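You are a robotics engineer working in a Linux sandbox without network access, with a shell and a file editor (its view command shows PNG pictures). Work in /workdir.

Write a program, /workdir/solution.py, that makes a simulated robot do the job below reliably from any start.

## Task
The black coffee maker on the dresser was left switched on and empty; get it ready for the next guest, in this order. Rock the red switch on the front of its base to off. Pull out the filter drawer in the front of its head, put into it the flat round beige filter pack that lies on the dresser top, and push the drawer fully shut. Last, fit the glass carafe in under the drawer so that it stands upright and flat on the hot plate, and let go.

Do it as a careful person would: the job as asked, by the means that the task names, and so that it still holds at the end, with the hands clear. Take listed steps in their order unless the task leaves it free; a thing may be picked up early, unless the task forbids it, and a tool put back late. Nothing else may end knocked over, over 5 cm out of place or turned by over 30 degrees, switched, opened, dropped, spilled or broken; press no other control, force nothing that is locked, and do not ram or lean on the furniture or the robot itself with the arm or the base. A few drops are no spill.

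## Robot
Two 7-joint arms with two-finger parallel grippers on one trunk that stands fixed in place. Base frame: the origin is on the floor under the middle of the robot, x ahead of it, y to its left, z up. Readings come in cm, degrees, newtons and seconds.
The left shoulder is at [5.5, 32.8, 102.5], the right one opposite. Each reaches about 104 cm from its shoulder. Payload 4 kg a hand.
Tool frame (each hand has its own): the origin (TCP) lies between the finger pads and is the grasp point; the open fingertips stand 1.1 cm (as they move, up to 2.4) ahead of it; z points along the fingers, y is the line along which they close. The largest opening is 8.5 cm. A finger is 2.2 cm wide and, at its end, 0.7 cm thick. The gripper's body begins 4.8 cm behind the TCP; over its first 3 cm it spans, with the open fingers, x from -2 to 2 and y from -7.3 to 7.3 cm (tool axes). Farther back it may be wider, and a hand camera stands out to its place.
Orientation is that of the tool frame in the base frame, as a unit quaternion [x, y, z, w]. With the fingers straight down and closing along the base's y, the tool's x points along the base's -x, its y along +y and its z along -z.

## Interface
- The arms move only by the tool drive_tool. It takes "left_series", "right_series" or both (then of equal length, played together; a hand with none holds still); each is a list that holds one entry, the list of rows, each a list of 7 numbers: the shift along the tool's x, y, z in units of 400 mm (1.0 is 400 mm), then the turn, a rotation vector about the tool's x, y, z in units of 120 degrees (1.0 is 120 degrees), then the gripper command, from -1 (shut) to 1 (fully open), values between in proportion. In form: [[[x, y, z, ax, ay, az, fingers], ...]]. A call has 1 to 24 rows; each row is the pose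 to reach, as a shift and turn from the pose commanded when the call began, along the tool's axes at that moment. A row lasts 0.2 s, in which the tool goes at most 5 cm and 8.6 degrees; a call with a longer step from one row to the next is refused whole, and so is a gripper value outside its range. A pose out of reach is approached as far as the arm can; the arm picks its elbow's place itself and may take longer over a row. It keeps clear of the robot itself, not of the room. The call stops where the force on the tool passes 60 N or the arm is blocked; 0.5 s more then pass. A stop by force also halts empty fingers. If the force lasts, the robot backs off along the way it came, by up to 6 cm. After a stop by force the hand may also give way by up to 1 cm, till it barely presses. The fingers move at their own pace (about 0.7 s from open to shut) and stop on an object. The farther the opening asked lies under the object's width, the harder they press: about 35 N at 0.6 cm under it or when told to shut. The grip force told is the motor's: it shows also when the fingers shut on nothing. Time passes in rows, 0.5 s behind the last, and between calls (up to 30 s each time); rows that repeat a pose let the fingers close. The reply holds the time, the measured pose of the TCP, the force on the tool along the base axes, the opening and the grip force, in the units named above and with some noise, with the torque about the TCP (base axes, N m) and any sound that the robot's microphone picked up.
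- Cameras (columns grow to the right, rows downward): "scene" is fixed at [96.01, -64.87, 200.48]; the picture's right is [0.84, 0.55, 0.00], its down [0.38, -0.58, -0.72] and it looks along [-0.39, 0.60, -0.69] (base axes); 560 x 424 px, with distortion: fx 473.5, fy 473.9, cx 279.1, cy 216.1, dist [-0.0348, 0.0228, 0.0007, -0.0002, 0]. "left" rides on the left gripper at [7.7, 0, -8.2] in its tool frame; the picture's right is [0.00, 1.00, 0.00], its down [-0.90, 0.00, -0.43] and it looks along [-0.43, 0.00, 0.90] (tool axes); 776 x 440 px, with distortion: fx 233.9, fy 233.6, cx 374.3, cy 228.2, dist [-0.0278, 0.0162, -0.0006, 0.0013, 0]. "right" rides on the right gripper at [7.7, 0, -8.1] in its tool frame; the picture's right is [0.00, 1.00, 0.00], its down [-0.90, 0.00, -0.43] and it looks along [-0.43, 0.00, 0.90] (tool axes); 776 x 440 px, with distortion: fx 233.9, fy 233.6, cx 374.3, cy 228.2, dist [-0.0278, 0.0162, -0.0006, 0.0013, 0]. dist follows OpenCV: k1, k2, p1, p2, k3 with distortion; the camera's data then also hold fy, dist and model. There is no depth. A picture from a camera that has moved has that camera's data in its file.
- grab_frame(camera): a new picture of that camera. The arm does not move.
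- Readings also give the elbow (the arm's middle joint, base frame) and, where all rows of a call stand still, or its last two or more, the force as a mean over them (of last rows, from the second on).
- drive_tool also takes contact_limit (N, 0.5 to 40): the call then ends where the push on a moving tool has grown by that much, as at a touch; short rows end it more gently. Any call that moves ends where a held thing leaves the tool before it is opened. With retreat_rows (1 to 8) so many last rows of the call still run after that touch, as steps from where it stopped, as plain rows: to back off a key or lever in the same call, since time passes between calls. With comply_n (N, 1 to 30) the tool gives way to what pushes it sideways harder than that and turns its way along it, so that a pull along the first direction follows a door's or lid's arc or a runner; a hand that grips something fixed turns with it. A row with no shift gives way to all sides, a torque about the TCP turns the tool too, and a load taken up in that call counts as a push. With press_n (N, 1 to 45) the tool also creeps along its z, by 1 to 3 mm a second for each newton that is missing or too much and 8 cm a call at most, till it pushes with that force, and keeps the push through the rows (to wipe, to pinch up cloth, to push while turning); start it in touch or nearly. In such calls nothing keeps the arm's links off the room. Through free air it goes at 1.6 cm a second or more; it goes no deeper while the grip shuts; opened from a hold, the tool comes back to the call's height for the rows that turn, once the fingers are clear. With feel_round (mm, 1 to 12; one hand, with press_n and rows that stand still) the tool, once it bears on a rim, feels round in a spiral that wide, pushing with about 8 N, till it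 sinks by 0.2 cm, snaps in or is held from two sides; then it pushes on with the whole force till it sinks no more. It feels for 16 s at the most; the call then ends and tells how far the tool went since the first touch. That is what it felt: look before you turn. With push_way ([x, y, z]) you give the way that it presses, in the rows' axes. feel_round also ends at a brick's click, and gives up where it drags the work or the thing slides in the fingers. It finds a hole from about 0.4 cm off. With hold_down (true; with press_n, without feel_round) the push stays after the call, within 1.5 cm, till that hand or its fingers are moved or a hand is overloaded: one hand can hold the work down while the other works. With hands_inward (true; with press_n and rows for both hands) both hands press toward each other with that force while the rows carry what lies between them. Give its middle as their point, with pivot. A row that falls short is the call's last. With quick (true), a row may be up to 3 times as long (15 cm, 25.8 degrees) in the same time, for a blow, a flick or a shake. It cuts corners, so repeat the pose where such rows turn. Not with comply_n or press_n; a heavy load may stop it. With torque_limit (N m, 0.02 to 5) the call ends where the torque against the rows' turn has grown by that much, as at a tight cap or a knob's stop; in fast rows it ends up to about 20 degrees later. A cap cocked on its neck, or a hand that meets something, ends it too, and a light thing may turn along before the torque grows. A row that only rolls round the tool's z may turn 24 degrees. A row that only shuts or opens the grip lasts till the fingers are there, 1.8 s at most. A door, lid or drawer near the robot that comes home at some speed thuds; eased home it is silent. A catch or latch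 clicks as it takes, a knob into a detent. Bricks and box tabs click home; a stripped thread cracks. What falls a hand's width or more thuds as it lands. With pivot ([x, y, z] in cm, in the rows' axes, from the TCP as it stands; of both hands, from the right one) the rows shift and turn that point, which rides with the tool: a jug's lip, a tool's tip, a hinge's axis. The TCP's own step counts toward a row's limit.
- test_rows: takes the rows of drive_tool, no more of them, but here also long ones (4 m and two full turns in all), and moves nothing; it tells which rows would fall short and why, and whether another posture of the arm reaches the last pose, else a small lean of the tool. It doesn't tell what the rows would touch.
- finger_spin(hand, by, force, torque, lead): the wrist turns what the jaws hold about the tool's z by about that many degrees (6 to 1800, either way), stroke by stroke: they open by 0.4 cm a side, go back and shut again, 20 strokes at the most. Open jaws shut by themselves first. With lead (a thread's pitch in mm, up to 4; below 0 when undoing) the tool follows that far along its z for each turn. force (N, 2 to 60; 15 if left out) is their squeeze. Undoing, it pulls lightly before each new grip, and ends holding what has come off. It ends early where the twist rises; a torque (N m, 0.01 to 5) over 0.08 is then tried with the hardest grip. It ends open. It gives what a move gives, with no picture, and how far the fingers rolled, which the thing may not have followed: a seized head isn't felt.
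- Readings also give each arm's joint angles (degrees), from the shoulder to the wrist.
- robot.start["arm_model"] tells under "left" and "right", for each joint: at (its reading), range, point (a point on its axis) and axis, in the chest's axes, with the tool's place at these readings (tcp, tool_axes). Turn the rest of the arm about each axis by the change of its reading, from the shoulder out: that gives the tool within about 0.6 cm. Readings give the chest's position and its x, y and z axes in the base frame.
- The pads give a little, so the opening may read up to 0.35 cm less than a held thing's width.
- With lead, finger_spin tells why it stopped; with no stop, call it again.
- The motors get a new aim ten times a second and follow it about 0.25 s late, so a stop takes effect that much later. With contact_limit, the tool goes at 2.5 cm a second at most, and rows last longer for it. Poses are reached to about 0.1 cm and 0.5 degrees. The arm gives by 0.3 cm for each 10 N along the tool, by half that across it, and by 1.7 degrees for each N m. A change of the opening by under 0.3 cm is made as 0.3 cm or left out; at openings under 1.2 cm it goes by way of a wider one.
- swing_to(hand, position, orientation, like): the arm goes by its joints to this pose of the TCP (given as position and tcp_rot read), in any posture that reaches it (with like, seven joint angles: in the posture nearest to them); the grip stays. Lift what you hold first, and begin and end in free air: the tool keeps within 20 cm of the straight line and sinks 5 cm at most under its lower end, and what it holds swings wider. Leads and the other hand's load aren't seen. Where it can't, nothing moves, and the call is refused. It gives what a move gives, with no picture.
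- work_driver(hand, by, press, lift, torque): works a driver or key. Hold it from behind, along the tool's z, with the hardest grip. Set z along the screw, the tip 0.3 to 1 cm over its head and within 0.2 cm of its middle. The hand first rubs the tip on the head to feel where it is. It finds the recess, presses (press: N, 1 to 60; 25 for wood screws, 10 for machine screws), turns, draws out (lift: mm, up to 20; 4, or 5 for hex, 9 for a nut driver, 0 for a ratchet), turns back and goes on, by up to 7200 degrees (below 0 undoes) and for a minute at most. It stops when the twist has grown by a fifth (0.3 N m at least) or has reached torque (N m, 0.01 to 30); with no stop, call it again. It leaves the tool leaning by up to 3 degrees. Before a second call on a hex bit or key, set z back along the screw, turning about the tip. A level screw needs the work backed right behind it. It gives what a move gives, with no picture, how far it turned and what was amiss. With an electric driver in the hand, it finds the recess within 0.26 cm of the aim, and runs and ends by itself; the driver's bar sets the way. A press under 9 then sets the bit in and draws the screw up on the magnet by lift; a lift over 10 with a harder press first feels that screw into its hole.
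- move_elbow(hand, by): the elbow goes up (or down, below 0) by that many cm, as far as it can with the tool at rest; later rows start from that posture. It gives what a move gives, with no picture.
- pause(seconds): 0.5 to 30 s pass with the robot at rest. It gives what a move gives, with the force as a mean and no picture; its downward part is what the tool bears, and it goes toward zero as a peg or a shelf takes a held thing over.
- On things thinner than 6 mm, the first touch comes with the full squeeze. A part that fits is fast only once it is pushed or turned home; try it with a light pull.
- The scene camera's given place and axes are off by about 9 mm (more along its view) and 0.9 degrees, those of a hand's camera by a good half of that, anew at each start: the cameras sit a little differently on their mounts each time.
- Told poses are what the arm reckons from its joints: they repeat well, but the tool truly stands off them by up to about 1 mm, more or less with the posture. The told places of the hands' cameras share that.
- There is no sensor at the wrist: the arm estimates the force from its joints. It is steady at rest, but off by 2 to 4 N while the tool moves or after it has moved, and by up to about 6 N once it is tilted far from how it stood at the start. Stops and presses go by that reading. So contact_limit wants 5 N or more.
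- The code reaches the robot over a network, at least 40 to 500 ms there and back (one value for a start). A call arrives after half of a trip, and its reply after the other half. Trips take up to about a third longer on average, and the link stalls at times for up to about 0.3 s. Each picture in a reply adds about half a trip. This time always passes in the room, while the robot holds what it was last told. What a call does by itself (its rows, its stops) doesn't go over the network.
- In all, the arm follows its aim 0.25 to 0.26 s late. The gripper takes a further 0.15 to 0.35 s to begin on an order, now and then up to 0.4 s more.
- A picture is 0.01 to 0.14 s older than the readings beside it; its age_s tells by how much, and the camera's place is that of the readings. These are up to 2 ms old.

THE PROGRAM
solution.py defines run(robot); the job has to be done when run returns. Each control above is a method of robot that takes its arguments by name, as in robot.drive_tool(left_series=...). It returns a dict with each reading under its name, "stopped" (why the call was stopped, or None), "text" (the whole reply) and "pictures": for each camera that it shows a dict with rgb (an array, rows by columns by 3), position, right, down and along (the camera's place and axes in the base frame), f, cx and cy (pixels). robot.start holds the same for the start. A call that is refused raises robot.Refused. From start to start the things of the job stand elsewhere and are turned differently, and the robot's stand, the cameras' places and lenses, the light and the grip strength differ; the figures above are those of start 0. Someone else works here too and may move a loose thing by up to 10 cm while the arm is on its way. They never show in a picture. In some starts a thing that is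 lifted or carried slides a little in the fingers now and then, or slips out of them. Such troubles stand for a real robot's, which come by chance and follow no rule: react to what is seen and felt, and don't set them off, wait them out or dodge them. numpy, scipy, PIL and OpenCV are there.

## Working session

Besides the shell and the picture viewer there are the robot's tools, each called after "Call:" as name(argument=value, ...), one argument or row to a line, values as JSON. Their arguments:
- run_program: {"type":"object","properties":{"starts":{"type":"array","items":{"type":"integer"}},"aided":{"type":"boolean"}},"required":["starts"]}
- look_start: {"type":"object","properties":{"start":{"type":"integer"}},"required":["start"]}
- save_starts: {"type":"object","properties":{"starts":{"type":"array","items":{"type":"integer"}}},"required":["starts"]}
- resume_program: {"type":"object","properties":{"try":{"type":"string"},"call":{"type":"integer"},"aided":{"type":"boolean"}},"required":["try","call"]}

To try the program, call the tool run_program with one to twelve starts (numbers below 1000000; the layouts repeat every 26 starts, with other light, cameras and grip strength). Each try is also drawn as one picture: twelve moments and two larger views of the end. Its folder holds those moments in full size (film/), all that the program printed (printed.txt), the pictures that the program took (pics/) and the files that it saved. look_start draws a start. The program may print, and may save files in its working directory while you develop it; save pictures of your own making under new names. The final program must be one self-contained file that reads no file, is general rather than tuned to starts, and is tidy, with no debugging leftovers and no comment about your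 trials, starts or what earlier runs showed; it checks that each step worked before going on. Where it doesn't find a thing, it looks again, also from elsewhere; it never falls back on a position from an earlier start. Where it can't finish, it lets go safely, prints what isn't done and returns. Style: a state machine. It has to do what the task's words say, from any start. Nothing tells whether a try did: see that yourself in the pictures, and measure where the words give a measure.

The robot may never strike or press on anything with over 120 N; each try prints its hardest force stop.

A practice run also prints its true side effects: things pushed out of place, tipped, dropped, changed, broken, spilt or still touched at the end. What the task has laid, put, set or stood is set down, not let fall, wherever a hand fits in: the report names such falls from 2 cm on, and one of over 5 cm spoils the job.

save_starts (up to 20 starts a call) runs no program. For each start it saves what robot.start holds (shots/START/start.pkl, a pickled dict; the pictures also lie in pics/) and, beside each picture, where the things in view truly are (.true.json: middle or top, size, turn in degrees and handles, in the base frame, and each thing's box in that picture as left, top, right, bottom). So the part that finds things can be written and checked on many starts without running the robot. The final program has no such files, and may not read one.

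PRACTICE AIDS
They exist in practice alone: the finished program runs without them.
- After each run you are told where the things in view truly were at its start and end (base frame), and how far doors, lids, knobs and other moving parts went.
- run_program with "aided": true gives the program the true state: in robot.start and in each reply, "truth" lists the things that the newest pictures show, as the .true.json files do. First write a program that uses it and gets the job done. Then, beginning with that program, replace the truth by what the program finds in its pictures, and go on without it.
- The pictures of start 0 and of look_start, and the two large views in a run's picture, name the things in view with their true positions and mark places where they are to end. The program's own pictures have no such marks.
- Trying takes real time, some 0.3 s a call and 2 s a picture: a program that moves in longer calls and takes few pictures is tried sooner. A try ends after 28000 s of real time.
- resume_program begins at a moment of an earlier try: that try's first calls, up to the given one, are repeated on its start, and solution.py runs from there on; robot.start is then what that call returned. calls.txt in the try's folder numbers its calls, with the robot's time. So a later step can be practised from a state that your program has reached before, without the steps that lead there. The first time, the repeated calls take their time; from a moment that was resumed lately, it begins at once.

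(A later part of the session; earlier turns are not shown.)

```bash
cd /workdir/dev && ls -la && cat build.sh && cat p0_head.py p1_core.py p2_shapes.py
```

```text
total 264
drwxr-xr-x 2 agent agent  4096 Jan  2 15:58 .
drwxr-xr-x 8 agent agent  4096 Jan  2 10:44 ..
-rw-r--r-- 1 agent agent  2644 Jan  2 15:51 ba.pkl
-rw-r--r-- 1 agent agent  5249 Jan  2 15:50 ba.py
-rw-r--r-- 1 agent agent   749 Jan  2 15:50 ba2.py
-rw-r--r-- 1 agent agent  3069 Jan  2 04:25 base.py
-rwxr-xr-x 1 agent agent   426 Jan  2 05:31 build.sh
-rw-r--r-- 1 agent agent  3213 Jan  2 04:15 cam.py
-rw-r--r-- 1 agent agent   718 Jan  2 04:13 e1.py
-rw-r--r-- 1 agent agent   814 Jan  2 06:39 e10.py
-rw-r--r-- 1 agent agent  1761 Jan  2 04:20 e2.py
-rw-r--r-- 1 agent agent  2483 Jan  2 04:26 e3.py
-rw-r--r-- 1 agent agent  2448 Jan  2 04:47 e4.py
-rw-r--r-- 1 agent agent  1722 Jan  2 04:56 e5.py
-rw-r--r-- 1 agent agent  4393 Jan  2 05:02 e6.py
-rw-r--r-- 1 agent agent  1495 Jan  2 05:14 e7.py
-rw-r--r-- 1 agent agent  1142 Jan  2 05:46 e8.py
-rw-r--r-- 1 agent agent  1067 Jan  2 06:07 e9.py
-rw-r--r-- 1 agent agent   176 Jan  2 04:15 f005.npy
-rw-r--r-- 1 agent agent  7954 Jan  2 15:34 fake.py
-rw-r--r-- 1 agent agent  1817 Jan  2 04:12 kin.py
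-rw-r--r-- 1 agent agent  2104 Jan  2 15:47 lab.py
-rw-r--r-- 1 agent agent  2162 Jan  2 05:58 log.py
-rw-r--r-- 1 agent agent   659 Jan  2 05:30 p0_head.py
-rw-r--r-- 1 agent agent 17213 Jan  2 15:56 p1_core.py
-rw-r--r-- 1 agent agent  2013 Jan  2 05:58 p2_shapes.py
-rw-r--r-- 1 agent agent 12342 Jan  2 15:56 p3a_view.py
-rw-r--r-- 1 agent agent  3131 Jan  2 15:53 p3b_models.py
-rw-r--r-- 1 agent agent 14582 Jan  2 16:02 p3c_sight.py
-rw-r--r-- 1 agent agent 30973 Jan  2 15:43 p4_job.py
-rw-r--r-- 1 agent agent   969 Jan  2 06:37 post.py
-rw-r--r-- 1 agent agent  2914 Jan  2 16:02 replay.py
-rw-r--r-- 1 agent agent  1024 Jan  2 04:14 sheet.py
-rw-r--r-- 1 agent agent  1009 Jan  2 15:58 show.py
-rw-r--r-- 1 agent agent  3046 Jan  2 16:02 stats.py
-rw-r--r-- 1 agent agent  1383 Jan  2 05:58 stub.py
-rw-r--r-- 1 agent agent   604 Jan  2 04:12 t1.py
-rw-r--r-- 1 agent agent   229 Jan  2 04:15 t2.py
-rw-r--r-- 1 agent agent  1957 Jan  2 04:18 t3.py
-rw-r--r-- 1 agent agent  1069 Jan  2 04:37 t4.py
-rw-r--r-- 1 agent agent   419 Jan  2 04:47 t5.py
-rw-r--r-- 1 agent agent   774 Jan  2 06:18 t6.py
-rw-r--r-- 1 agent agent  1614 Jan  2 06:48 t7.py
-rw-r--r-- 1 agent agent  1419 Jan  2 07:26 t8.py
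-rw-r--r-- 1 agent agent   495 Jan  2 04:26 tr.py
-rw-r--r-- 1 agent agent   897 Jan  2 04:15 zoom.py
#!/bin/sh
cd /workdir
case "$1" in
stub) cat dev/p0_head.py dev/p1_core.py dev/p2_shapes.py dev/log.py dev/stub.py dev/p4_job.py > solution.py;;
dev) cat dev/p0_head.py dev/p1_core.py dev/p2_shapes.py dev/p3_sight.py dev/p4_job.py dev/log.py dev/log2.py > solution.py;;
final) cat dev/p0_head.py dev/p1_core.py dev/p2_shapes.py dev/p3_sight.py dev/p4_job.py > solution.py;;
esac
python -m py_compile solution.py && echo built
"""Gets the coffee maker ready: switch off, filter pack into the drawer, carafe onto the hot plate.

Lengths are in cm, angles in degrees. A tool pose is [x, y, z, heading, pitch, roll] in the base
frame: heading and pitch (down is positive) give the way the fingers point, and at roll 0 the
fingers close horizontally with the camera on top.
"""
import collections
import heapq
import itertools
import math

import cv2
import numpy as np
from scipy.ndimage import gaussian_filter, map_coordinates, maximum_filter
from scipy.optimize import least_squares
from scipy.spatial.transform import Rotation

HANDS = ("left", "right")
UP = np.array([0.0, 0.0, 1.0])


class Setback(Exception):
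    """A step did not work out, and has to be begun again from a fresh look."""


# ---------------------------------------------------------------- geometry

def wrap(angle):
    return (angle + 180.0) % 360.0 - 180.0


def bearing(vector):
    return math.degrees(math.atan2(vector[1], vector[0]))


def level(heading):
    """The horizontal unit vector of a heading."""
    return np.array([math.cos(math.radians(heading)), math.sin(math.radians(heading)), 0.0])


def axes(poses):
    """The tool's axes, as the columns of a matrix, for one pose or several."""
    angles = np.asarray(poses, float)[..., 3:] + [0.0, 90.0, 180.0]
    return Rotation.from_euler("ZYZ", angles, degrees=True).as_matrix()


def pose_of(position, rotation):
    heading, tilt, spin = rotation.as_euler("ZYZ", degrees=True)
    return np.r_[position, heading, tilt - 90.0, wrap(spin - 180.0)]


def aim(point, angles, tool_point=(0.0, 0.0, 0.0)):
    """The pose with these angles that brings a point of the tool to a point of the room."""
    pose = np.r_[point, angles].astype(float)
    pose[:3] -= axes(pose) @ np.asarray(tool_point, float)
    return pose


def shifted(pose, shift):
    return pose + np.r_[shift, 0.0, 0.0, 0.0]


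def backed(pose, distance):
    """The pose drawn back along its fingers."""
    return shifted(pose, -distance * axes(pose)[:, 2])


def between(first, last, step, turn):
    """Poses on the straight way from first (left out) to last."""
    change = last - first
    count = max(1, math.ceil(max(np.linalg.norm(change[:3]) / step, np.abs(change[3:]).sum() / turn) - 1e-6))
    return first + np.outer(np.arange(1, count + 1) / count, change)


class Place:
    """Where an upright thing stands: the middle of its foot and the heading of its x axis."""

    def __init__(self, origin, yaw=0.0):
        self.origin, self.yaw = np.array(origin, float), float(wrap(yaw))
        self.axes = np.column_stack([level(yaw), level(yaw + 90.0), UP])

    def at(self, points):
        return np.asarray(points, float) @ self.axes.T + self.origin

    def local(self, points):
        return (np.asarray(points, float) - self.origin) @ self.axes

    def moved(self, change):
        """The place at [x, y, z, yaw] of this one's frame."""
        return Place(self.at(change[:3]), self.yaw + change[3])


class Solid:
    """An upright box at a place, grown sideways by a radius."""

    def __init__(self, place, low, high, radius=0.0):
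        self.place, self.radius = place, radius
        self.middle, self.half = np.add(high, low) / 2.0, np.subtract(high, low) / 2.0

    def distance(self, points):
        out = np.abs(self.place.local(points) - self.middle) - self.half
        side = np.hypot(np.maximum(out[..., 0], 0.0), np.maximum(out[..., 1], 0.0)) - self.radius
        side += np.minimum(np.maximum(out[..., 0], out[..., 1]), 0.0)
        rise = out[..., 2]
        return np.hypot(np.maximum(side, 0.0), np.maximum(rise, 0.0)) + np.minimum(np.maximum(side, rise), 0.0)

    def hides(self, points, eye):
        """Which of the points it hides from the eye."""
        start, half = self.place.local(eye) - self.middle, self.half + [0.9 * self.radius, 0.9 * self.radius, 0.0]
        way = self.place.local(points) - self.middle - start + 1e-9
        walls = np.stack([(-half - start) / way, (half - start) / way])
        enters, leaves = walls.min(0).max(-1), walls.max(0).min(-1)
        return (enters < leaves) & (enters < 1.0) & (leaves > 0.0)


class Balls:
    """An obstacle made of balls, each a row [x, y, z, radius]."""

    def __init__(self, balls):
        self.balls = np.asarray(balls, float)

    def distance(self, points):
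        centres = self.balls[:, :3]
        squares = np.sum(points ** 2, -1)[..., None] - 2.0 * points @ centres.T + np.sum(centres ** 2, -1)
        return (np.sqrt(np.maximum(squares, 0.0)) - self.balls[:, 3]).min(-1)


# ---------------------------------------------------------------- the arms

FULL_GAP = 8.5
FINGER_HALF_WIDTH = 1.1
LINK_RADIUS = 5.8
TRAVEL_MARGIN = 2.0
REST_JOINTS = [-91.0, 35.0, -156.0, 75.0, 60.0, 82.0, -29.0]
PIECE_LENGTH, PIECE_TURN, ELBOW_DRIFT = 10.0, 10.0, 4.0
NO_LOAD = np.zeros((0, 4))


def finger_tip(gap):
    """How far the fingertips stand ahead of the TCP; they move on an arc."""
    return 1.1 + 5.7 * (math.sqrt(1.0 - (0.643 - (FULL_GAP - gap) / 11.4) ** 2) - 0.766)


def hand_balls(gap):
    """Balls in the tool frame that cover the hand with its camera and last link, and those of the fingers."""
    tip, half = finger_tip(gap), gap / 2.0
    palm = [(0, 0, -6.3, 2.4), (0, 0, -10.5, 3.9), (0, 0, -14, 4.0), (0, 0, -18, 4.2), (0, 0, -22, 4.2),
            (0, 0, -26.5, 4.8), (-3.8, 0, -9.6, 2.1), (-3.8, 0, -11.2, 2.1), (8.2, 0, -9.2, 2.8), (5.2, 0, -10.6, 1.6)]
    fingers = []
    for side in (-1, 1):
        palm += [(0, side * (half + 1.5), tip - 5.2, 1.6), (0, side * (half + 7.4) / 2, (tip - 13.5) / 2, 1.7),
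                 (0, side * 5.7, -8.3, 1.7), (0, side * 2, -8.3, 2.7), (6.2, side * 2, -16.5, 3.3)]
        fingers += [(x, side * (half + 0.5), tip - back, 0.7) for x in (-0.45, 0.45) for back in (0.7, 2.0, 3.3)]
    return np.array(palm, float), np.array(fingers, float)


class Arm:
    """One arm: its readings, what it reaches, how clear it stays, and its moves."""

    def __init__(self, robot, name):
        self.robot, self.name = robot, name
        self.side = 1.0 if name == "left" else -1.0
        model = robot.start["arm_model"][name]
        joints = np.array(model["point"])
        self.shoulder = np.array(robot.start["chest position"]) + joints[1] @ np.array(robot.start["chest axes"])
        self.upper = np.linalg.norm(joints[3] - joints[1])
        self.fore = np.linalg.norm(joints[5] - joints[3])
        self.hand = np.linalg.norm(np.array(model["tcp"]) - joints[5])
        self.opening = FULL_GAP
        self.load = NO_LOAD
        self.read(robot.start)
        self.told = self.position, self.rotation

    def read(self, reply):
        self.position = np.array(reply[self.name + "_position"], float)
        self.rotation = Rotation.from_quat(reply[self.name + "_tcp_rot"])
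        self.force = np.array(reply[self.name + "_wrist_force"], float)
        self.gap = float(reply[self.name + "_finger_gap"])
        self.elbow = np.array(reply[self.name + "_elbow"], float)
        self.joints = np.array(reply[self.name + "_joint angles"], float)

    @property
    def pose(self):
        """The pose that the arm is told to hold."""
        return pose_of(*self.told)

    @property
    def gripping(self):
        return self.gap > self.opening + 0.4

    def at(self, points):
        """Where points of the tool frame are in the room."""
        return np.asarray(points, float) @ self.rotation.as_matrix().T + self.position

    def local(self, points):
        return (points - self.position) @ self.rotation.as_matrix()

    def body(self):
        """The arm as it stands, as an obstacle for the other one."""
        wrist = self.at([0.0, 0.0, -self.hand])
        links = [a + (b - a) * share for a, b in ((self.shoulder, self.elbow), (self.elbow, wrist))
                 for share in (0.2, 0.4, 0.6, 0.8, 1.0)]
        hand = [(0, 0, -22), (3, 0, -15), (5, 0, -8), (0, 3, -6), (0, -3, -6), (0, 2, -1), (0, -2, -1)]
        return Balls([(*centre, 6.5) for centre in links + list(self.at(hand))])

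    def posture(self, poses):
        """The wrist and the elbow at these poses, and the reach that is to spare.

        The elbow is kept up and outward: were it to pass over the shoulder, the first joint would wind up.
        """
        fingers = axes(poses)[:, :, 2]
        wrist = poses[:, :3] - self.hand * fingers
        span = np.linalg.norm(wrist - self.shoulder, axis=1)
        way = (wrist - self.shoulder) / span[:, None]
        ahead = (poses[:, :3] - self.shoulder) * [1.0, 1.0, 0.0]
        ahead /= np.linalg.norm(ahead, axis=1)[:, None]
        aside = UP + 0.8 * self.side * np.cross(UP, ahead)
        aside -= np.sum(aside * way, 1)[:, None] * way
        along = np.minimum((self.upper ** 2 - self.fore ** 2 + span ** 2) / (2.0 * span), self.upper)
        aside *= (np.sqrt(self.upper ** 2 - along ** 2) / np.linalg.norm(aside, axis=1))[:, None]
        elbow = self.shoulder + along[:, None] * way + aside
        bend = np.degrees(np.arccos(np.clip(np.sum((wrist - elbow) * fingers, 1) / self.fore, -1.0, 1.0)))
        wound = np.arctan2(elbow[:, 1] - self.shoulder[1], elbow[:, 0] - self.shoulder[0])
        spare = [self.upper + self.fore - 0.5 - span, span - 35.0, (112.0 - bend) / 4.0,
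                 np.sum((wrist - self.shoulder) * ahead, 1) - 7.0, 40.0 - np.abs(np.degrees(wound)) / 4.0]
        return wrist, elbow, np.min(spare, axis=0)

    def distances(self, poses, solids, gap=None, touch=(), load=None):
        """For each pose, the distance to each solid and, last, the reach that is to spare.

        The solids in touch may be met by the fingers and their load, but not by the rest of the hand.
        """
        poses = np.atleast_2d(poses)
        palm, fingers = hand_balls(self.gap if gap is None else gap)
        balls = np.vstack([palm, fingers, self.load if load is None else load])
        wrist, elbow, spare = self.posture(poses)
        links = [wrist + (elbow - wrist) * share for share in (0.0, 0.25, 0.5, 0.75, 1.0)]
        links += [elbow + (self.shoulder - elbow) * share for share in (0.2, 0.4, 0.6)]
        hand = poses[:, None, :3] + np.einsum("nij,kj->nki", axes(poses), balls[:, :3])
        centres = np.concatenate([np.stack(links, 1), hand], axis=1)
        radii, rest = np.r_[np.full(len(links), LINK_RADIUS), balls[:, 3]], len(links) + len(palm)
        return np.column_stack([(solid.distance(centres) - radii).min(1) for solid in solids]
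                               + [(solid.distance(centres[:, :rest]) - radii[:rest]).min(1) for solid in touch]
                               + [np.where(spare < 0.0, spare - 5.0, 99.0)])

    def clearance(self, poses, solids, **shape):
        """The least distance to the solids on the straight ways through these poses; below zero if out of reach."""
        poses = np.atleast_2d(poses)
        steps = [poses[0]] + [between(a, b, 1.5, 5.0) for a, b in zip(poses, poses[1:])]
        return self.distances(np.vstack(steps), solids, **shape).min()

    def route(self, goal, solids, flat=False, allowed=None):
        """Waypoints to the goal that keep clear of the solids, found on a small roadmap.

        A flat way keeps the height and the lean of its ends; allowed sorts out other waypoints.
        """
        start, rng = self.pose, np.random.default_rng(0)
        line = start + rng.uniform(0.0, 1.0, (700, 1)) * (goal - start)
        spread = rng.normal(0.0, 1.0, (700, 6)) * rng.uniform(0.3, 1.6, (700, 1))
        exits = [shifted(end, up * UP - back * level(end[3] + aside)) for end in (start, goal)
                 for back, aside, up in ((0, 0, 4), (0, 0, 10), (5, 0, 0), (12, 0, 0), (5, 0, 4), (10, 0, 8),
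                                         (16, 0, 12), (6, 70, 2), (6, -70, 2)) if not (flat and up)]
        spots = np.vstack([exits, line + spread * ([8, 8, 0, 18, 0, 0] if flat else [9, 9, 7, 15, 8, 0])])
        if allowed:
            spots = spots[allowed(spots)]
        nodes = np.vstack([start, goal, spots[self.distances(spots, solids).min(1) > TRAVEL_MARGIN][:110]])
        for gain in (0.25, 0.06):
            way = self.shortest_way(nodes, solids, gain)
            if way:
                return way
        raise Setback("the %s hand has no free way" % self.name)

    def shortest_way(self, nodes, solids, gain):
        """From the first node to the second. Where an end is close to a solid, the way has to gain on it per cm."""
        room = self.distances(nodes, solids) - 0.2
        scaled = nodes * [1, 1, 1, 0.25, 0.25, 0.15]
        length = np.linalg.norm(scaled[:, None] - scaled[None], axis=2) + 3.0
        queue, came_from = [(0.0, 0.0, 0, 0)], {}
        while queue and 1 not in came_from:
            _, cost, node, parent = heapq.heappop(queue)
            if node in came_from:
                continue
            steps = between(nodes[parent], nodes[node], 1.2, 4.0)
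            needed = np.min([room[end] + gain * np.linalg.norm(steps[:, :3] - nodes[end, :3], axis=1)[:, None]
                             for end in (parent, node)], axis=0)
            if node and np.any(self.distances(steps, solids) < np.minimum(needed, TRAVEL_MARGIN - 0.2)):
                continue
            came_from[node] = parent
            for other in set(range(len(nodes))) - set(came_from):
                total = cost + length[node, other]
                heapq.heappush(queue, (total + (other != 1) * length[other, 1], total, other, node))
        way = [1] if 1 in came_from else []
        while way and came_from[way[-1]]:
            way.append(came_from[way[-1]])
        return [nodes[node] for node in reversed(way)]

    def drive(self, steps, **options):
        """One call of drive_tool through (position, rotation) pairs; returns why it ended early, or None."""
        origin, back, grip = self.told[0], self.told[1].inv(), 2.0 * self.opening / FULL_GAP - 1.0
        rows = [[*back.apply(position - origin) / 40.0, *(back * rotation).as_rotvec(degrees=True) / 120.0, grip]
                for position, rotation in steps]
        reply = self.robot.drive_tool(**{self.name + "_series": [np.array(rows).tolist()]}, **options)
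        self.read(reply)
        stopped = reply["stopped"] or ("out of reach" if "out of reach" in reply["text"] else None)
        if not stopped and np.linalg.norm(self.position - steps[-1][0]) > 1.0:
            stopped = "held back"
        self.told = (self.position, self.rotation) if stopped else steps[-1]
        return stopped

    def move(self, *goals, step=3.5, turn=8.0, **options):
        """Goes straight from goal to goal; returns why it was stopped, or None."""
        corners = [self.pose, *goals]
        legs = [np.vstack([between(a, b, step, turn), b]) for a, b in zip(corners, corners[1:])]
        poses = np.vstack(legs)
        for first in range(0, len(poses), 24):
            part = poses[first:first + 24]
            stopped = self.drive(list(zip(part[:, :3], Rotation.from_matrix(axes(part)))), **options)
            if stopped:
                return stopped
        return None

    def go(self, *goals, **options):
        """A move that has to get there."""
        stopped = self.move(*goals, **options)
        if stopped:
            raise Setback("the %s hand did not get there: %s" % (self.name, stopped))

    def follow(self, way, **pace):
        """Goes along a route piece by piece, minding the elbow."""
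        for goal in way:
            for pose in between(self.pose, goal, PIECE_LENGTH, PIECE_TURN):
                self.mind_elbow()
                self.go(pose, **pace)
        self.mind_elbow()
        self.trim()

    def bear_along(self, goal, force):
        """Goes level to the goal, bearing down with a force on what the hand holds."""
        down = self.told[1].inv().apply(-UP)
        self.go(np.r_[goal[:2], self.pose[2], goal[3:]], step=0.5, press_n=float(force), push_way=down.tolist())
        self.told = np.r_[self.told[0][:2], self.position[2]], self.told[1]

    def feel(self, goal, step=0.3):
        """Creeps toward the goal; tells whether it met something on the way."""
        stopped = self.move(goal, step=step, contact_limit=6.0)
        if stopped and ("reach" in stopped or "left the tool" in stopped):
            raise Setback("the %s hand did not get there: %s" % (self.name, stopped))
        return bool(stopped)

    def trim(self):
        """In free air: takes up any lasting difference between the told and the measured pose."""
        turn = math.degrees((self.told[1].inv() * self.rotation).magnitude())
        if np.linalg.norm(self.position - self.told[0]) > 0.13 or turn > 0.5:
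            self.told = self.position, self.rotation

    def grip(self, opening):
        """Drives the fingers to an opening and waits for them."""
        self.opening = float(np.clip(opening, 0.0, FULL_GAP))
        self.drive([self.told] * 3)

    def mind_elbow(self):
        """Brings the elbow back to its height when it has drifted; one that has crossed inward is raised."""
        wrist, wanted, _ = self.posture(self.pose[None])
        outward = self.side * np.cross(UP, wrist[0] - self.shoulder) @ (self.elbow - self.shoulder) > 0.0
        rise = wanted[0, 2] - self.elbow[2]
        if np.linalg.norm(wanted[0] - self.elbow) > ELBOW_DRIFT and (outward or rise > 0.0) and abs(rise) > 0.5:
            self.read(self.robot.move_elbow(hand=self.name, by=float(rise)))

    def swing(self, pose):
        """Goes by the joints to the high rest pose, into the posture with the elbow outward."""
        rotation = Rotation.from_matrix(axes(pose))
        self.read(self.robot.swing_to(hand=self.name, position=pose[:3].tolist(), like=REST_JOINTS,
                                      orientation=rotation.as_quat().tolist()))
        self.told = pose[:3], rotation
        self.trim()


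# ---------------------------------------------------------------- the shapes of the things
# Coffee maker: origin on the dresser top under the hot plate's middle, x into the machine, y to its left.

PLATE_TOP, MAKER_TOP = 2.5, 21.6
ROCKER = np.array([-7.15, -4.0, 1.35])      # the middle of the switch's face
LAMP = np.array([-6.4, 0.0, 1.1])
TAB_FRONT, TAB_HEIGHT, TAB_WIDTH = -7.8, 17.2, 5.0
DRAWER_TRAVEL, DRAWER_FLOOR, DRAWER_RIM, DRAWER_HALF_WIDTH = 10.0, 14.7, 19.5, 4.7
PACK_RADIUS, PACK_HEIGHT = 3.55, 1.4
# Carafe: origin under its axis, x away from its handle.
CARAFE_RADIUS, CARAFE_HEIGHT, RIM_RADIUS = 5.05, 9.8, 4.1
HANDLE_REACH, HANDLE_HEIGHT, HANDLE_RADIUS = 8.55, 9.0, 0.6


def dresser_solids(maker):
    return [Solid(maker, (-31, -150, -115), (60, 200, 0))]


def room_solids(maker):
    """The zones beside and behind the machine where the television and other things stand, and the wall."""
    return [Solid(maker, (-5, 17, 0), (60, 200, 90)), Solid(maker, (-15, 40, 0), (60, 200, 4)),
            Solid(maker, (10, -45, 0), (60, 200, 12)), Solid(maker, (26, -150, 0), (60, 200, 120))]


def base_solids(maker, height=PLATE_TOP):
    return [Solid(maker, (-7.2, -6.5, 0), (14.7, 6.5, height))]


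def head_solids(maker):
    return [Solid(maker, (5.4, -5.5, 0), (14.7, 5.5, 18.5)), Solid(maker, (-5.1, -6.2, 13.7), (7.3, 6.2, 20)),
            Solid(maker, (-5.8, -6.5, 19.8), (7.4, 6.5, MAKER_TOP))]


def drawer_solids(maker, out):
    return [Solid(maker, (-3.2 - out, -3.2, 14.4), (0, 3.2, DRAWER_RIM), 1.8),
            Solid(maker, (TAB_FRONT - out, -2.5, 16.8), (-out, 2.5, 17.6))]


def pack_solids(pack, height=PACK_HEIGHT):
    return [Solid(pack, (0, 0, 0), (0, 0, height), PACK_RADIUS + 0.2)]


def glass_solids(carafe):
    return [Solid(carafe, (0, 0, 0), (0, 0, 7.5), CARAFE_RADIUS), Solid(carafe, (0, 0, 0), (0, 0, CARAFE_HEIGHT), 4.5)]


def handle_solids(carafe):
    return [Solid(carafe, (-HANDLE_REACH, 0, 2.2), (0, 0, HANDLE_HEIGHT + HANDLE_RADIUS), HANDLE_RADIUS)]
```

```bash
cd /workdir/dev && cat p3a_view.py p3b_models.py
```

```text
# ---------------------------------------------------------------- pictures
# A thing is drawn as convex parts. Their outlines are laid over a picture and moved till they fit its edges.

# How the colour changes on the way out of a part; EITHER takes any change.
DARK, BRIGHT, RED, PALE, EITHER = (1.0, 0, 0), (-0.33, -0.33, -0.33), (-0.8, 0.8, 0), (0, -0.5, -0.5), (0, 0, 0)
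CLEAR_EDGE = 0.16

Part = collections.namedtuple("Part", "corners colour layer")
Part.__doc__ = "No outline is looked for where colour is None, or under another part of the same or a higher layer."
Trace = collections.namedtuple("Trace", "blend ahead colours")
Trace.__doc__ = "Points of an outline, and points just ahead of them along it, as blends of the parts' corners."


def box(low, high, bevel=0.0):
    """The corners of a box with bevelled edges."""
    middle, half = np.add(high, low) / 2.0, np.abs(np.subtract(high, low)) / 2.0
    signs = np.array(list(itertools.product((-1, 1), repeat=3)))
    return middle + np.vstack([signs * (half - bevel * (1.0 - axis)) for axis in np.eye(3)[:3 if bevel else 1]])


def rings(*profile, count=36):
    """Points on level circles round the z axis, each given as (radius, height)."""
    angles = np.linspace(0.0, 2.0 * math.pi, count, endpoint=False)
    return np.vstack([np.column_stack([radius * np.cos(angles), radius * np.sin(angles), np.full(count, height)])
                      for radius, height in profile])


def rod(first, last, radius):
    """Points round both ends of a rod."""
    turn = Rotation.align_vectors([np.subtract(last, first)], [UP])[0]
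    return turn.apply(rings((radius, 0.0), (radius, math.dist(first, last)), count=12)) + first


def corners_of(parts):
    return np.vstack([part.corners for part in parts])


def posed(points, poses):
    """Points turned and shifted by one pose [x, y, z, yaw, pitch, roll], or by each of several."""
    poses = np.asarray(poses, float)
    turns = Rotation.from_euler("ZYX", poses[..., 3:6], degrees=True).as_matrix()
    return points @ np.swapaxes(turns, -1, -2) + poses[..., None, :3]


def placed(parts, frame, pose=np.zeros(6)):
    """The parts at a pose in a frame, which is a function from its own points to those of the room."""
    corners = np.split(frame(posed(corners_of(parts), pose)), np.cumsum([len(part.corners) for part in parts]))
    return [part._replace(corners=points) for part, points in zip(parts, corners)]


def grid(step, *ranges):
    """All poses within these ranges of their first numbers, at this step (one for all, or one each)."""
    ranges = list(ranges) + [(0.0, 0.0)] * (6 - len(ranges))
    lines = [np.arange(low, high + 1e-6, pace) for (low, high), pace in zip(ranges, np.resize(step, 6))]
    return np.stack(np.meshgrid(*lines), -1).reshape(-1, 6)


class View:
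    """A picture with its camera. The mount is how that camera truly sits: a shift and a turn in its own axes."""

    def __init__(self, picture, mount):
        self.rgb = cv2.GaussianBlur(picture["rgb"].astype(np.float32), (0, 0), 0.6)
        self.soft = cv2.GaussianBlur(self.rgb, (0, 0), 1.1)
        self.focal = np.array([picture["f"], picture.get("fy", picture["f"])])
        self.centre = np.array([picture["cx"], picture["cy"]])
        self.lens = np.array(picture.get("dist", np.zeros(5)), float)
        self.told = (np.array(picture["position"], float),
                     Rotation.from_matrix(np.column_stack([picture["right"], picture["down"], picture["along"]])))
        self.covered = np.zeros(self.rgb.shape[:2], np.uint8)
        self.seat(mount)

    def seat(self, mount):
        self.eye = self.told[0] + self.told[1].apply(mount[:3])
        self.axes = (self.told[1] * Rotation.from_rotvec(mount[3:], degrees=True)).as_matrix()

    def depth(self, points):
        return (points - self.eye) @ self.axes[:, 2]

    def project(self, points):
        seen = (points - self.eye) @ self.axes
        x, y = np.moveaxis(seen[..., :2] / np.maximum(seen[..., 2:], 0.05), -1, 0)
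        k1, k2, p1, p2, k3 = self.lens
        r2 = np.minimum(x * x + y * y, 4.5)
        gain = 1.0 + r2 * (k1 + r2 * (k2 + r2 * k3)) + 2.0 * np.clip(p1 * y + p2 * x, -0.02, 0.02)
        return np.stack([x * gain + p2 * r2, y * gain + p1 * r2], -1) * self.focal + self.centre

    def ray(self, pixel):
        flat = cv2.undistortPoints(((pixel - self.centre) / self.focal).reshape(1, 1, 2), np.eye(3), self.lens)
        way = self.axes @ np.r_[flat.ravel(), 1.0]
        return way / np.linalg.norm(way)

    def colours(self, pixels, soft=False):
        spots = np.zeros((pixels[..., 0].size // 1024 + 1, 1024, 2), np.float32)
        spots.ravel()[:pixels.size] = np.clip(pixels, -9.0, 9999.0).ravel()
        found = cv2.remap(self.soft if soft else self.rgb, spots, None, cv2.INTER_LINEAR, borderMode=cv2.BORDER_REPLICATE)
        return found.reshape(-1, 3)[:pixels[..., 0].size].reshape(*pixels.shape[:-1], 3)

    def free(self, pixels):
        """Which pixels lie in the picture and are not covered."""
        size = np.array(self.covered.shape[::-1])
        inner = np.clip(pixels, 2, size - 3)
        return np.all(inner == pixels, -1) & (self.covered[inner[..., 1].astype(int), inner[..., 0].astype(int)] == 0)

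    def cover(self, parts, margin=2):
        """Marks the pixels of these parts as covered."""
        for part in parts:
            outline = cv2.convexHull(np.clip(self.project(part.corners), -3000, 3000).round().astype(np.int32))
            cv2.fillConvexPoly(self.covered, outline, 1)
            cv2.polylines(self.covered, [outline], True, 1, 2 * margin + 1)

    def trace(self, parts, spacing=5.0, solids=()):
        """The outline of the parts as far as it shows past each other, the solids and what is covered."""
        corners = corners_of(parts)
        pixels = np.clip(self.project(corners), -3000, 3000).astype(np.float32)
        starts = np.cumsum([0] + [len(part.corners) for part in parts])
        hulls = [first + cv2.convexHull(pixels[first:last], returnPoints=False).ravel()
                 for first, last in zip(starts, starts[1:])]
        rows = [np.zeros((0, 7))]
        for index, (part, hull) in enumerate(zip(parts, hulls)):
            if part.colour is not None and self.depth(part.corners).min() > 1.5:
                following = np.roll(hull, -1)
                run = np.r_[0.0, np.cumsum(np.linalg.norm(pixels[following] - pixels[hull], axis=1))]
                side, share = np.divmod(np.interp(np.arange(spacing / 2.0, run[-1], spacing), run, range(len(run))), 1.0)
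                side = side.astype(int)
                rows.append(np.column_stack([hull[side], following[side], share, np.tile([index, *part.colour], (len(side), 1))]))
        rows = np.vstack(rows)
        first, last, owner = rows[:, [0, 1, 3]].astype(int).T
        step = np.eye(len(corners))[last] - np.eye(len(corners))[first]
        blend = np.eye(len(corners))[first] + rows[:, 2:3] * step
        spots, layers = self.project(blend @ corners), np.array([part.layer for part in parts])[owner]
        shows = self.free(spots)
        for index, (part, hull) in enumerate(zip(parts, hulls)):
            sides = np.roll(pixels[hull], -1, 0) - pixels[hull]
            outward = sides[:, ::-1] * [1.0, -1.0] / np.maximum(np.linalg.norm(sides, axis=1), 1e-6)[:, None]
            under = (spots @ outward.T - np.sum(pixels[hull] * outward, 1)).max(1) < 1.5
            shows &= ~(under & (owner != index) & (layers <= part.layer))
        for solid in solids:
            shows &= ~solid.hides(blend @ corners, self.eye)
        return Trace(blend[shows], (blend + 0.02 * step)[shows], rows[shows, 4:])

    def across(self, points, ahead):
        """The pixels of an outline's points, and the ways out of it there."""
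        pixels = self.project(points)
        along = self.project(ahead) - pixels
        return pixels, along[..., ::-1] * [1.0, -1.0] / (np.linalg.norm(along, axis=-1, keepdims=True) + 1e-12)

    @staticmethod
    def contrast(inside, outside, colours):
        change = outside - inside
        return np.where(colours.any(-1), np.sum(change * colours, -1), np.sqrt(np.mean(change ** 2, -1)))

    def support(self, points, ahead, colours, slack):
        """For each point of outlines that may be off by slack (cm), how clear an edge it has; 0 if it doesn't show."""
        pixels, outward = self.across(points, ahead)
        reach = np.clip(slack * self.focal[0] / np.maximum(self.depth(points), 1.0), 1.5, 12.0)[..., None]
        inside, outside = (self.colours(pixels + side * reach * outward, soft=True) for side in (-1.0, 1.0))
        before, after = (self.colours(pixels + side * reach * outward[..., ::-1] * [1, -1], soft=True) for side in (-1, 1))
        scale = 2.0 * CLEAR_EDGE * ((inside + outside).mean(-1) / 2.0 + 25.0)
        along = self.contrast(before, after, np.zeros(3))
        return (np.tanh(self.contrast(inside, outside, colours) / scale) - 0.7 * np.tanh(along / scale)) * self.free(pixels)

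    def search(self, parts, frame, poses, slack, solids=()):
        """The best of these poses, which must be alike enough for the parts to show the same outline, and its score."""
        trace, corners = self.trace(placed(parts, frame, poses[len(poses) // 2]), 7.0, solids), corners_of(parts)
        pick = slice(None, None, len(trace.blend) // 120 + 1)
        points, ahead = (frame(posed(blend[pick] @ corners, poses)) for blend in trace[:2])
        scores = self.support(points, ahead, trace.colours[pick], slack).sum(1) / (points.shape[1] + 8.0)
        return poses[np.argmax(scores)], scores.max()

    def match(self, points, ahead, colours, reach):
        """Looks across an outline for edges; returns their pixels, the ways out, and how clear they are."""
        pixels, outward = self.across(points, ahead)
        offsets = np.arange(-reach - 1.5, reach + 1.6, 0.5)
        profile = self.colours(pixels[:, None] + offsets[:, None] * outward[:, None])
        slope = self.contrast(profile[:, :-4], profile[:, 4:], colours[:, None])
        before, here, after = slope[:, :-2], slope[:, 1:-1], slope[:, 2:]
        clear = np.where((here >= before) & (here > after), here / (profile[:, 3:-3].mean(-1) + 25.0), 0.0)
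        pick = np.arange(len(pixels)), np.argmax(np.sqrt(np.maximum(clear, 0.0)) / (1.0 + (offsets[3:-3] / reach) ** 2), 1)
        bend = np.maximum(2.0 * here[pick] - before[pick] - after[pick], 1e-6)
        offset = offsets[3:-3][pick[1]] + 0.25 * np.clip((after[pick] - before[pick]) / bend, -1.0, 1.0)
        return pixels + offset[:, None] * outward, outward, np.clip(clear[pick] / CLEAR_EDGE, 0.0, 1.0)


def fit(models, start, spread, reaches, solids=()):
    """Adjusts numbers, from a start that is good to about spread, till outlines lie on the pictures' edges.

    Each model is a view and a function that makes its parts from the numbers. Returns the numbers
    and, for each point of the outlines, how well it lies on an edge (0 to 1).
    """
    start, spread = np.array(start, float), np.array(spread, float)
    steps = np.diag(spread)[spread > 0.0]
    change = np.zeros(len(steps))
    for reach in reaches:
        numbers, blocks = start + change @ steps, []
        for view, make in models:
            parts = make(numbers)
            trace, corners = view.trace(parts, solids=solids), corners_of(parts)
            found, outward, clear = view.match(trace.blend @ corners, trace.ahead @ corners, trace.colours, reach)
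            misses = [np.sum((view.project(trace.blend @ corners_of(make(numbers + nudge))) - found) * outward, 1)
                      for nudge in [*(0.01 * steps), 0.0]]
            blocks.append(np.column_stack([clear, misses[-1], *[(miss - misses[-1]) / 0.01 for miss in misses[:-1]]]))
        blocks = np.vstack(blocks)
        clear, slopes, before = blocks[:, 0] ** 2, blocks[:, 2:], change
        for tolerance in np.geomspace(reach, 0.3 * reach, 6):
            misses = blocks[:, 1] + slopes @ (change - before)
            weighed = slopes.T * clear / (1.0 + (misses / tolerance) ** 2) ** 2 / (2.0 + 0.5 * reach)
            firmness = weighed @ slopes + np.eye(len(steps))
            change = change - np.linalg.solve(firmness, weighed @ misses + change)
    return start + change @ steps, clear * np.exp(-(misses / 1.2) ** 2)


# ---------------------------------------------------------------- how the things look

def finger_parts(gap):
    """The light upper faces of the fingers, in the tool frame."""
    tip, half = finger_tip(gap), gap / 2.0
    return [Part(box((1.17, side * (half + 0.14), tip - 3.79), (1.17, side * (half + 0.65), tip - 0.34)), BRIGHT, 0)
            for side in (-1, 1)]


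def hand_parts(gap):
    """All of the hand that its camera sees."""
    tip, half = finger_tip(gap), gap / 2.0
    shapes = [box((-3, -4, -7), (3, 4, -4.9))]
    for side in (-1, 1):
        shapes += [box((-1.1, side * half, tip - 3.9), (1.1, side * (half + 1.2), tip - 0.1)),
                   np.vstack([box((-1.7, side * (half - 0.1), tip - 5.5), (1.7, side * (half + 2.8), tip - 4.0)),
                              box((-2, side * 0.3, -8), (2, side * 7.5, -8))])]
    return [Part(corners, None, 0) for corners in shapes]


BODY_PARTS = [
    Part(np.vstack([box((-6.6, -6.05, 0), (14.5, 6.05, 0)), box((-5.9, -6.25, 1.85), (14.5, 6.25, 1.85))]), DARK, 0),
    Part(box((5.9, -5.92, 1), (7.7, 5.92, 20), 0.2), DARK, 0),
    Part(box((7.7, -5.6, 2), (14.3, 5.6, 18.4)), None, 0),
    Part(box((-4.8, 5.32, 13.83), (6, 6.06, 20), 0.2), DARK, 0),
    Part(box((-4.8, -6.06, 13.83), (6, -5.32, 20), 0.2), DARK, 0),
    Part(box((-5.56, -6.19, 20.04), (7.09, 6.19, 21.57), 0.34), DARK, 0),
    Part(box((-5.69, -6.37, 20.77), (7.3, 6.37, 21.07)), None, 0),
    Part(box((-5.69, -6.37, 20.77), (-5.49, 6.37, 21.07)), BRIGHT, 1),
    Part(box((-7.06, -5.06, 0.56), (-6.3, -2.89, 1.9)), RED, 1)]
DRAWER_PARTS = [
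    Part(np.vstack([rings((2.1, 14.45), (2.3, 19.37), count=12) + [x, y, 0] for x in (-2.62, 2.62) for y in (-2.9, 2.9)]),
         DARK, 0),
    Part(box((-7.75, -2.43, 16.77), (0, 2.43, 17.59), 0.2), DARK, 0)]
PACK_PARTS = [Part(rings((3.78, 0.74), (2.4, PACK_HEIGHT)), PALE, 0)]
GLASS_PARTS = [Part(rings((3.97, 0.0), (4.55, 0.68), (5.1, 1.92), (5.05, 5.9), (4.65, 7.76)), EITHER, 0),
               Part(rings((4.65, 7.76), (4.16, 9.7)), EITHER, 1), Part(rings((4.14, 9.76)), EITHER, 2)]
HANDLE_LINE = [(-4.27, 0, 9.03), (-7.55, 0, 8.87), (-8.56, 0, 7.89), (-8.3, 0, 2.54)]
HANDLE_PARTS = [Part(rod(first, last, 0.57), DARK, 3) for first, last in zip(HANDLE_LINE, HANDLE_LINE[1:])]
CARAFE_PARTS = GLASS_PARTS + HANDLE_PARTS


def maker_parts(out):
    return BODY_PARTS + [part._replace(corners=part.corners - [out, 0.0, 0.0]) for part in DRAWER_PARTS]


def arcs(*rows):
    """Points, points just ahead of them and colours on level arcs round -x: (radius, height, half angle, colour)."""
    pieces = []
    for radius, height, half, colour in rows:
        angles = np.radians(180.0 - np.arange(7.5 - half, half, 15.0))
        pieces.append(np.hstack([np.column_stack([radius * np.cos(at), radius * np.sin(at), np.full(len(at), height)])
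                                 for at in (angles, angles - 0.01)] + [np.tile(colour, (len(angles), 1))]))
    return np.split(np.vstack(pieces), 3, axis=1)


PACK_ARCS = arcs((3.78, 0.74, 180, PALE))
CARAFE_ARCS = arcs((4.14, 9.76, 180, EITHER), (4.65, 7.76, 75, EITHER), (5.0, 1.7, 90, PALE))
```

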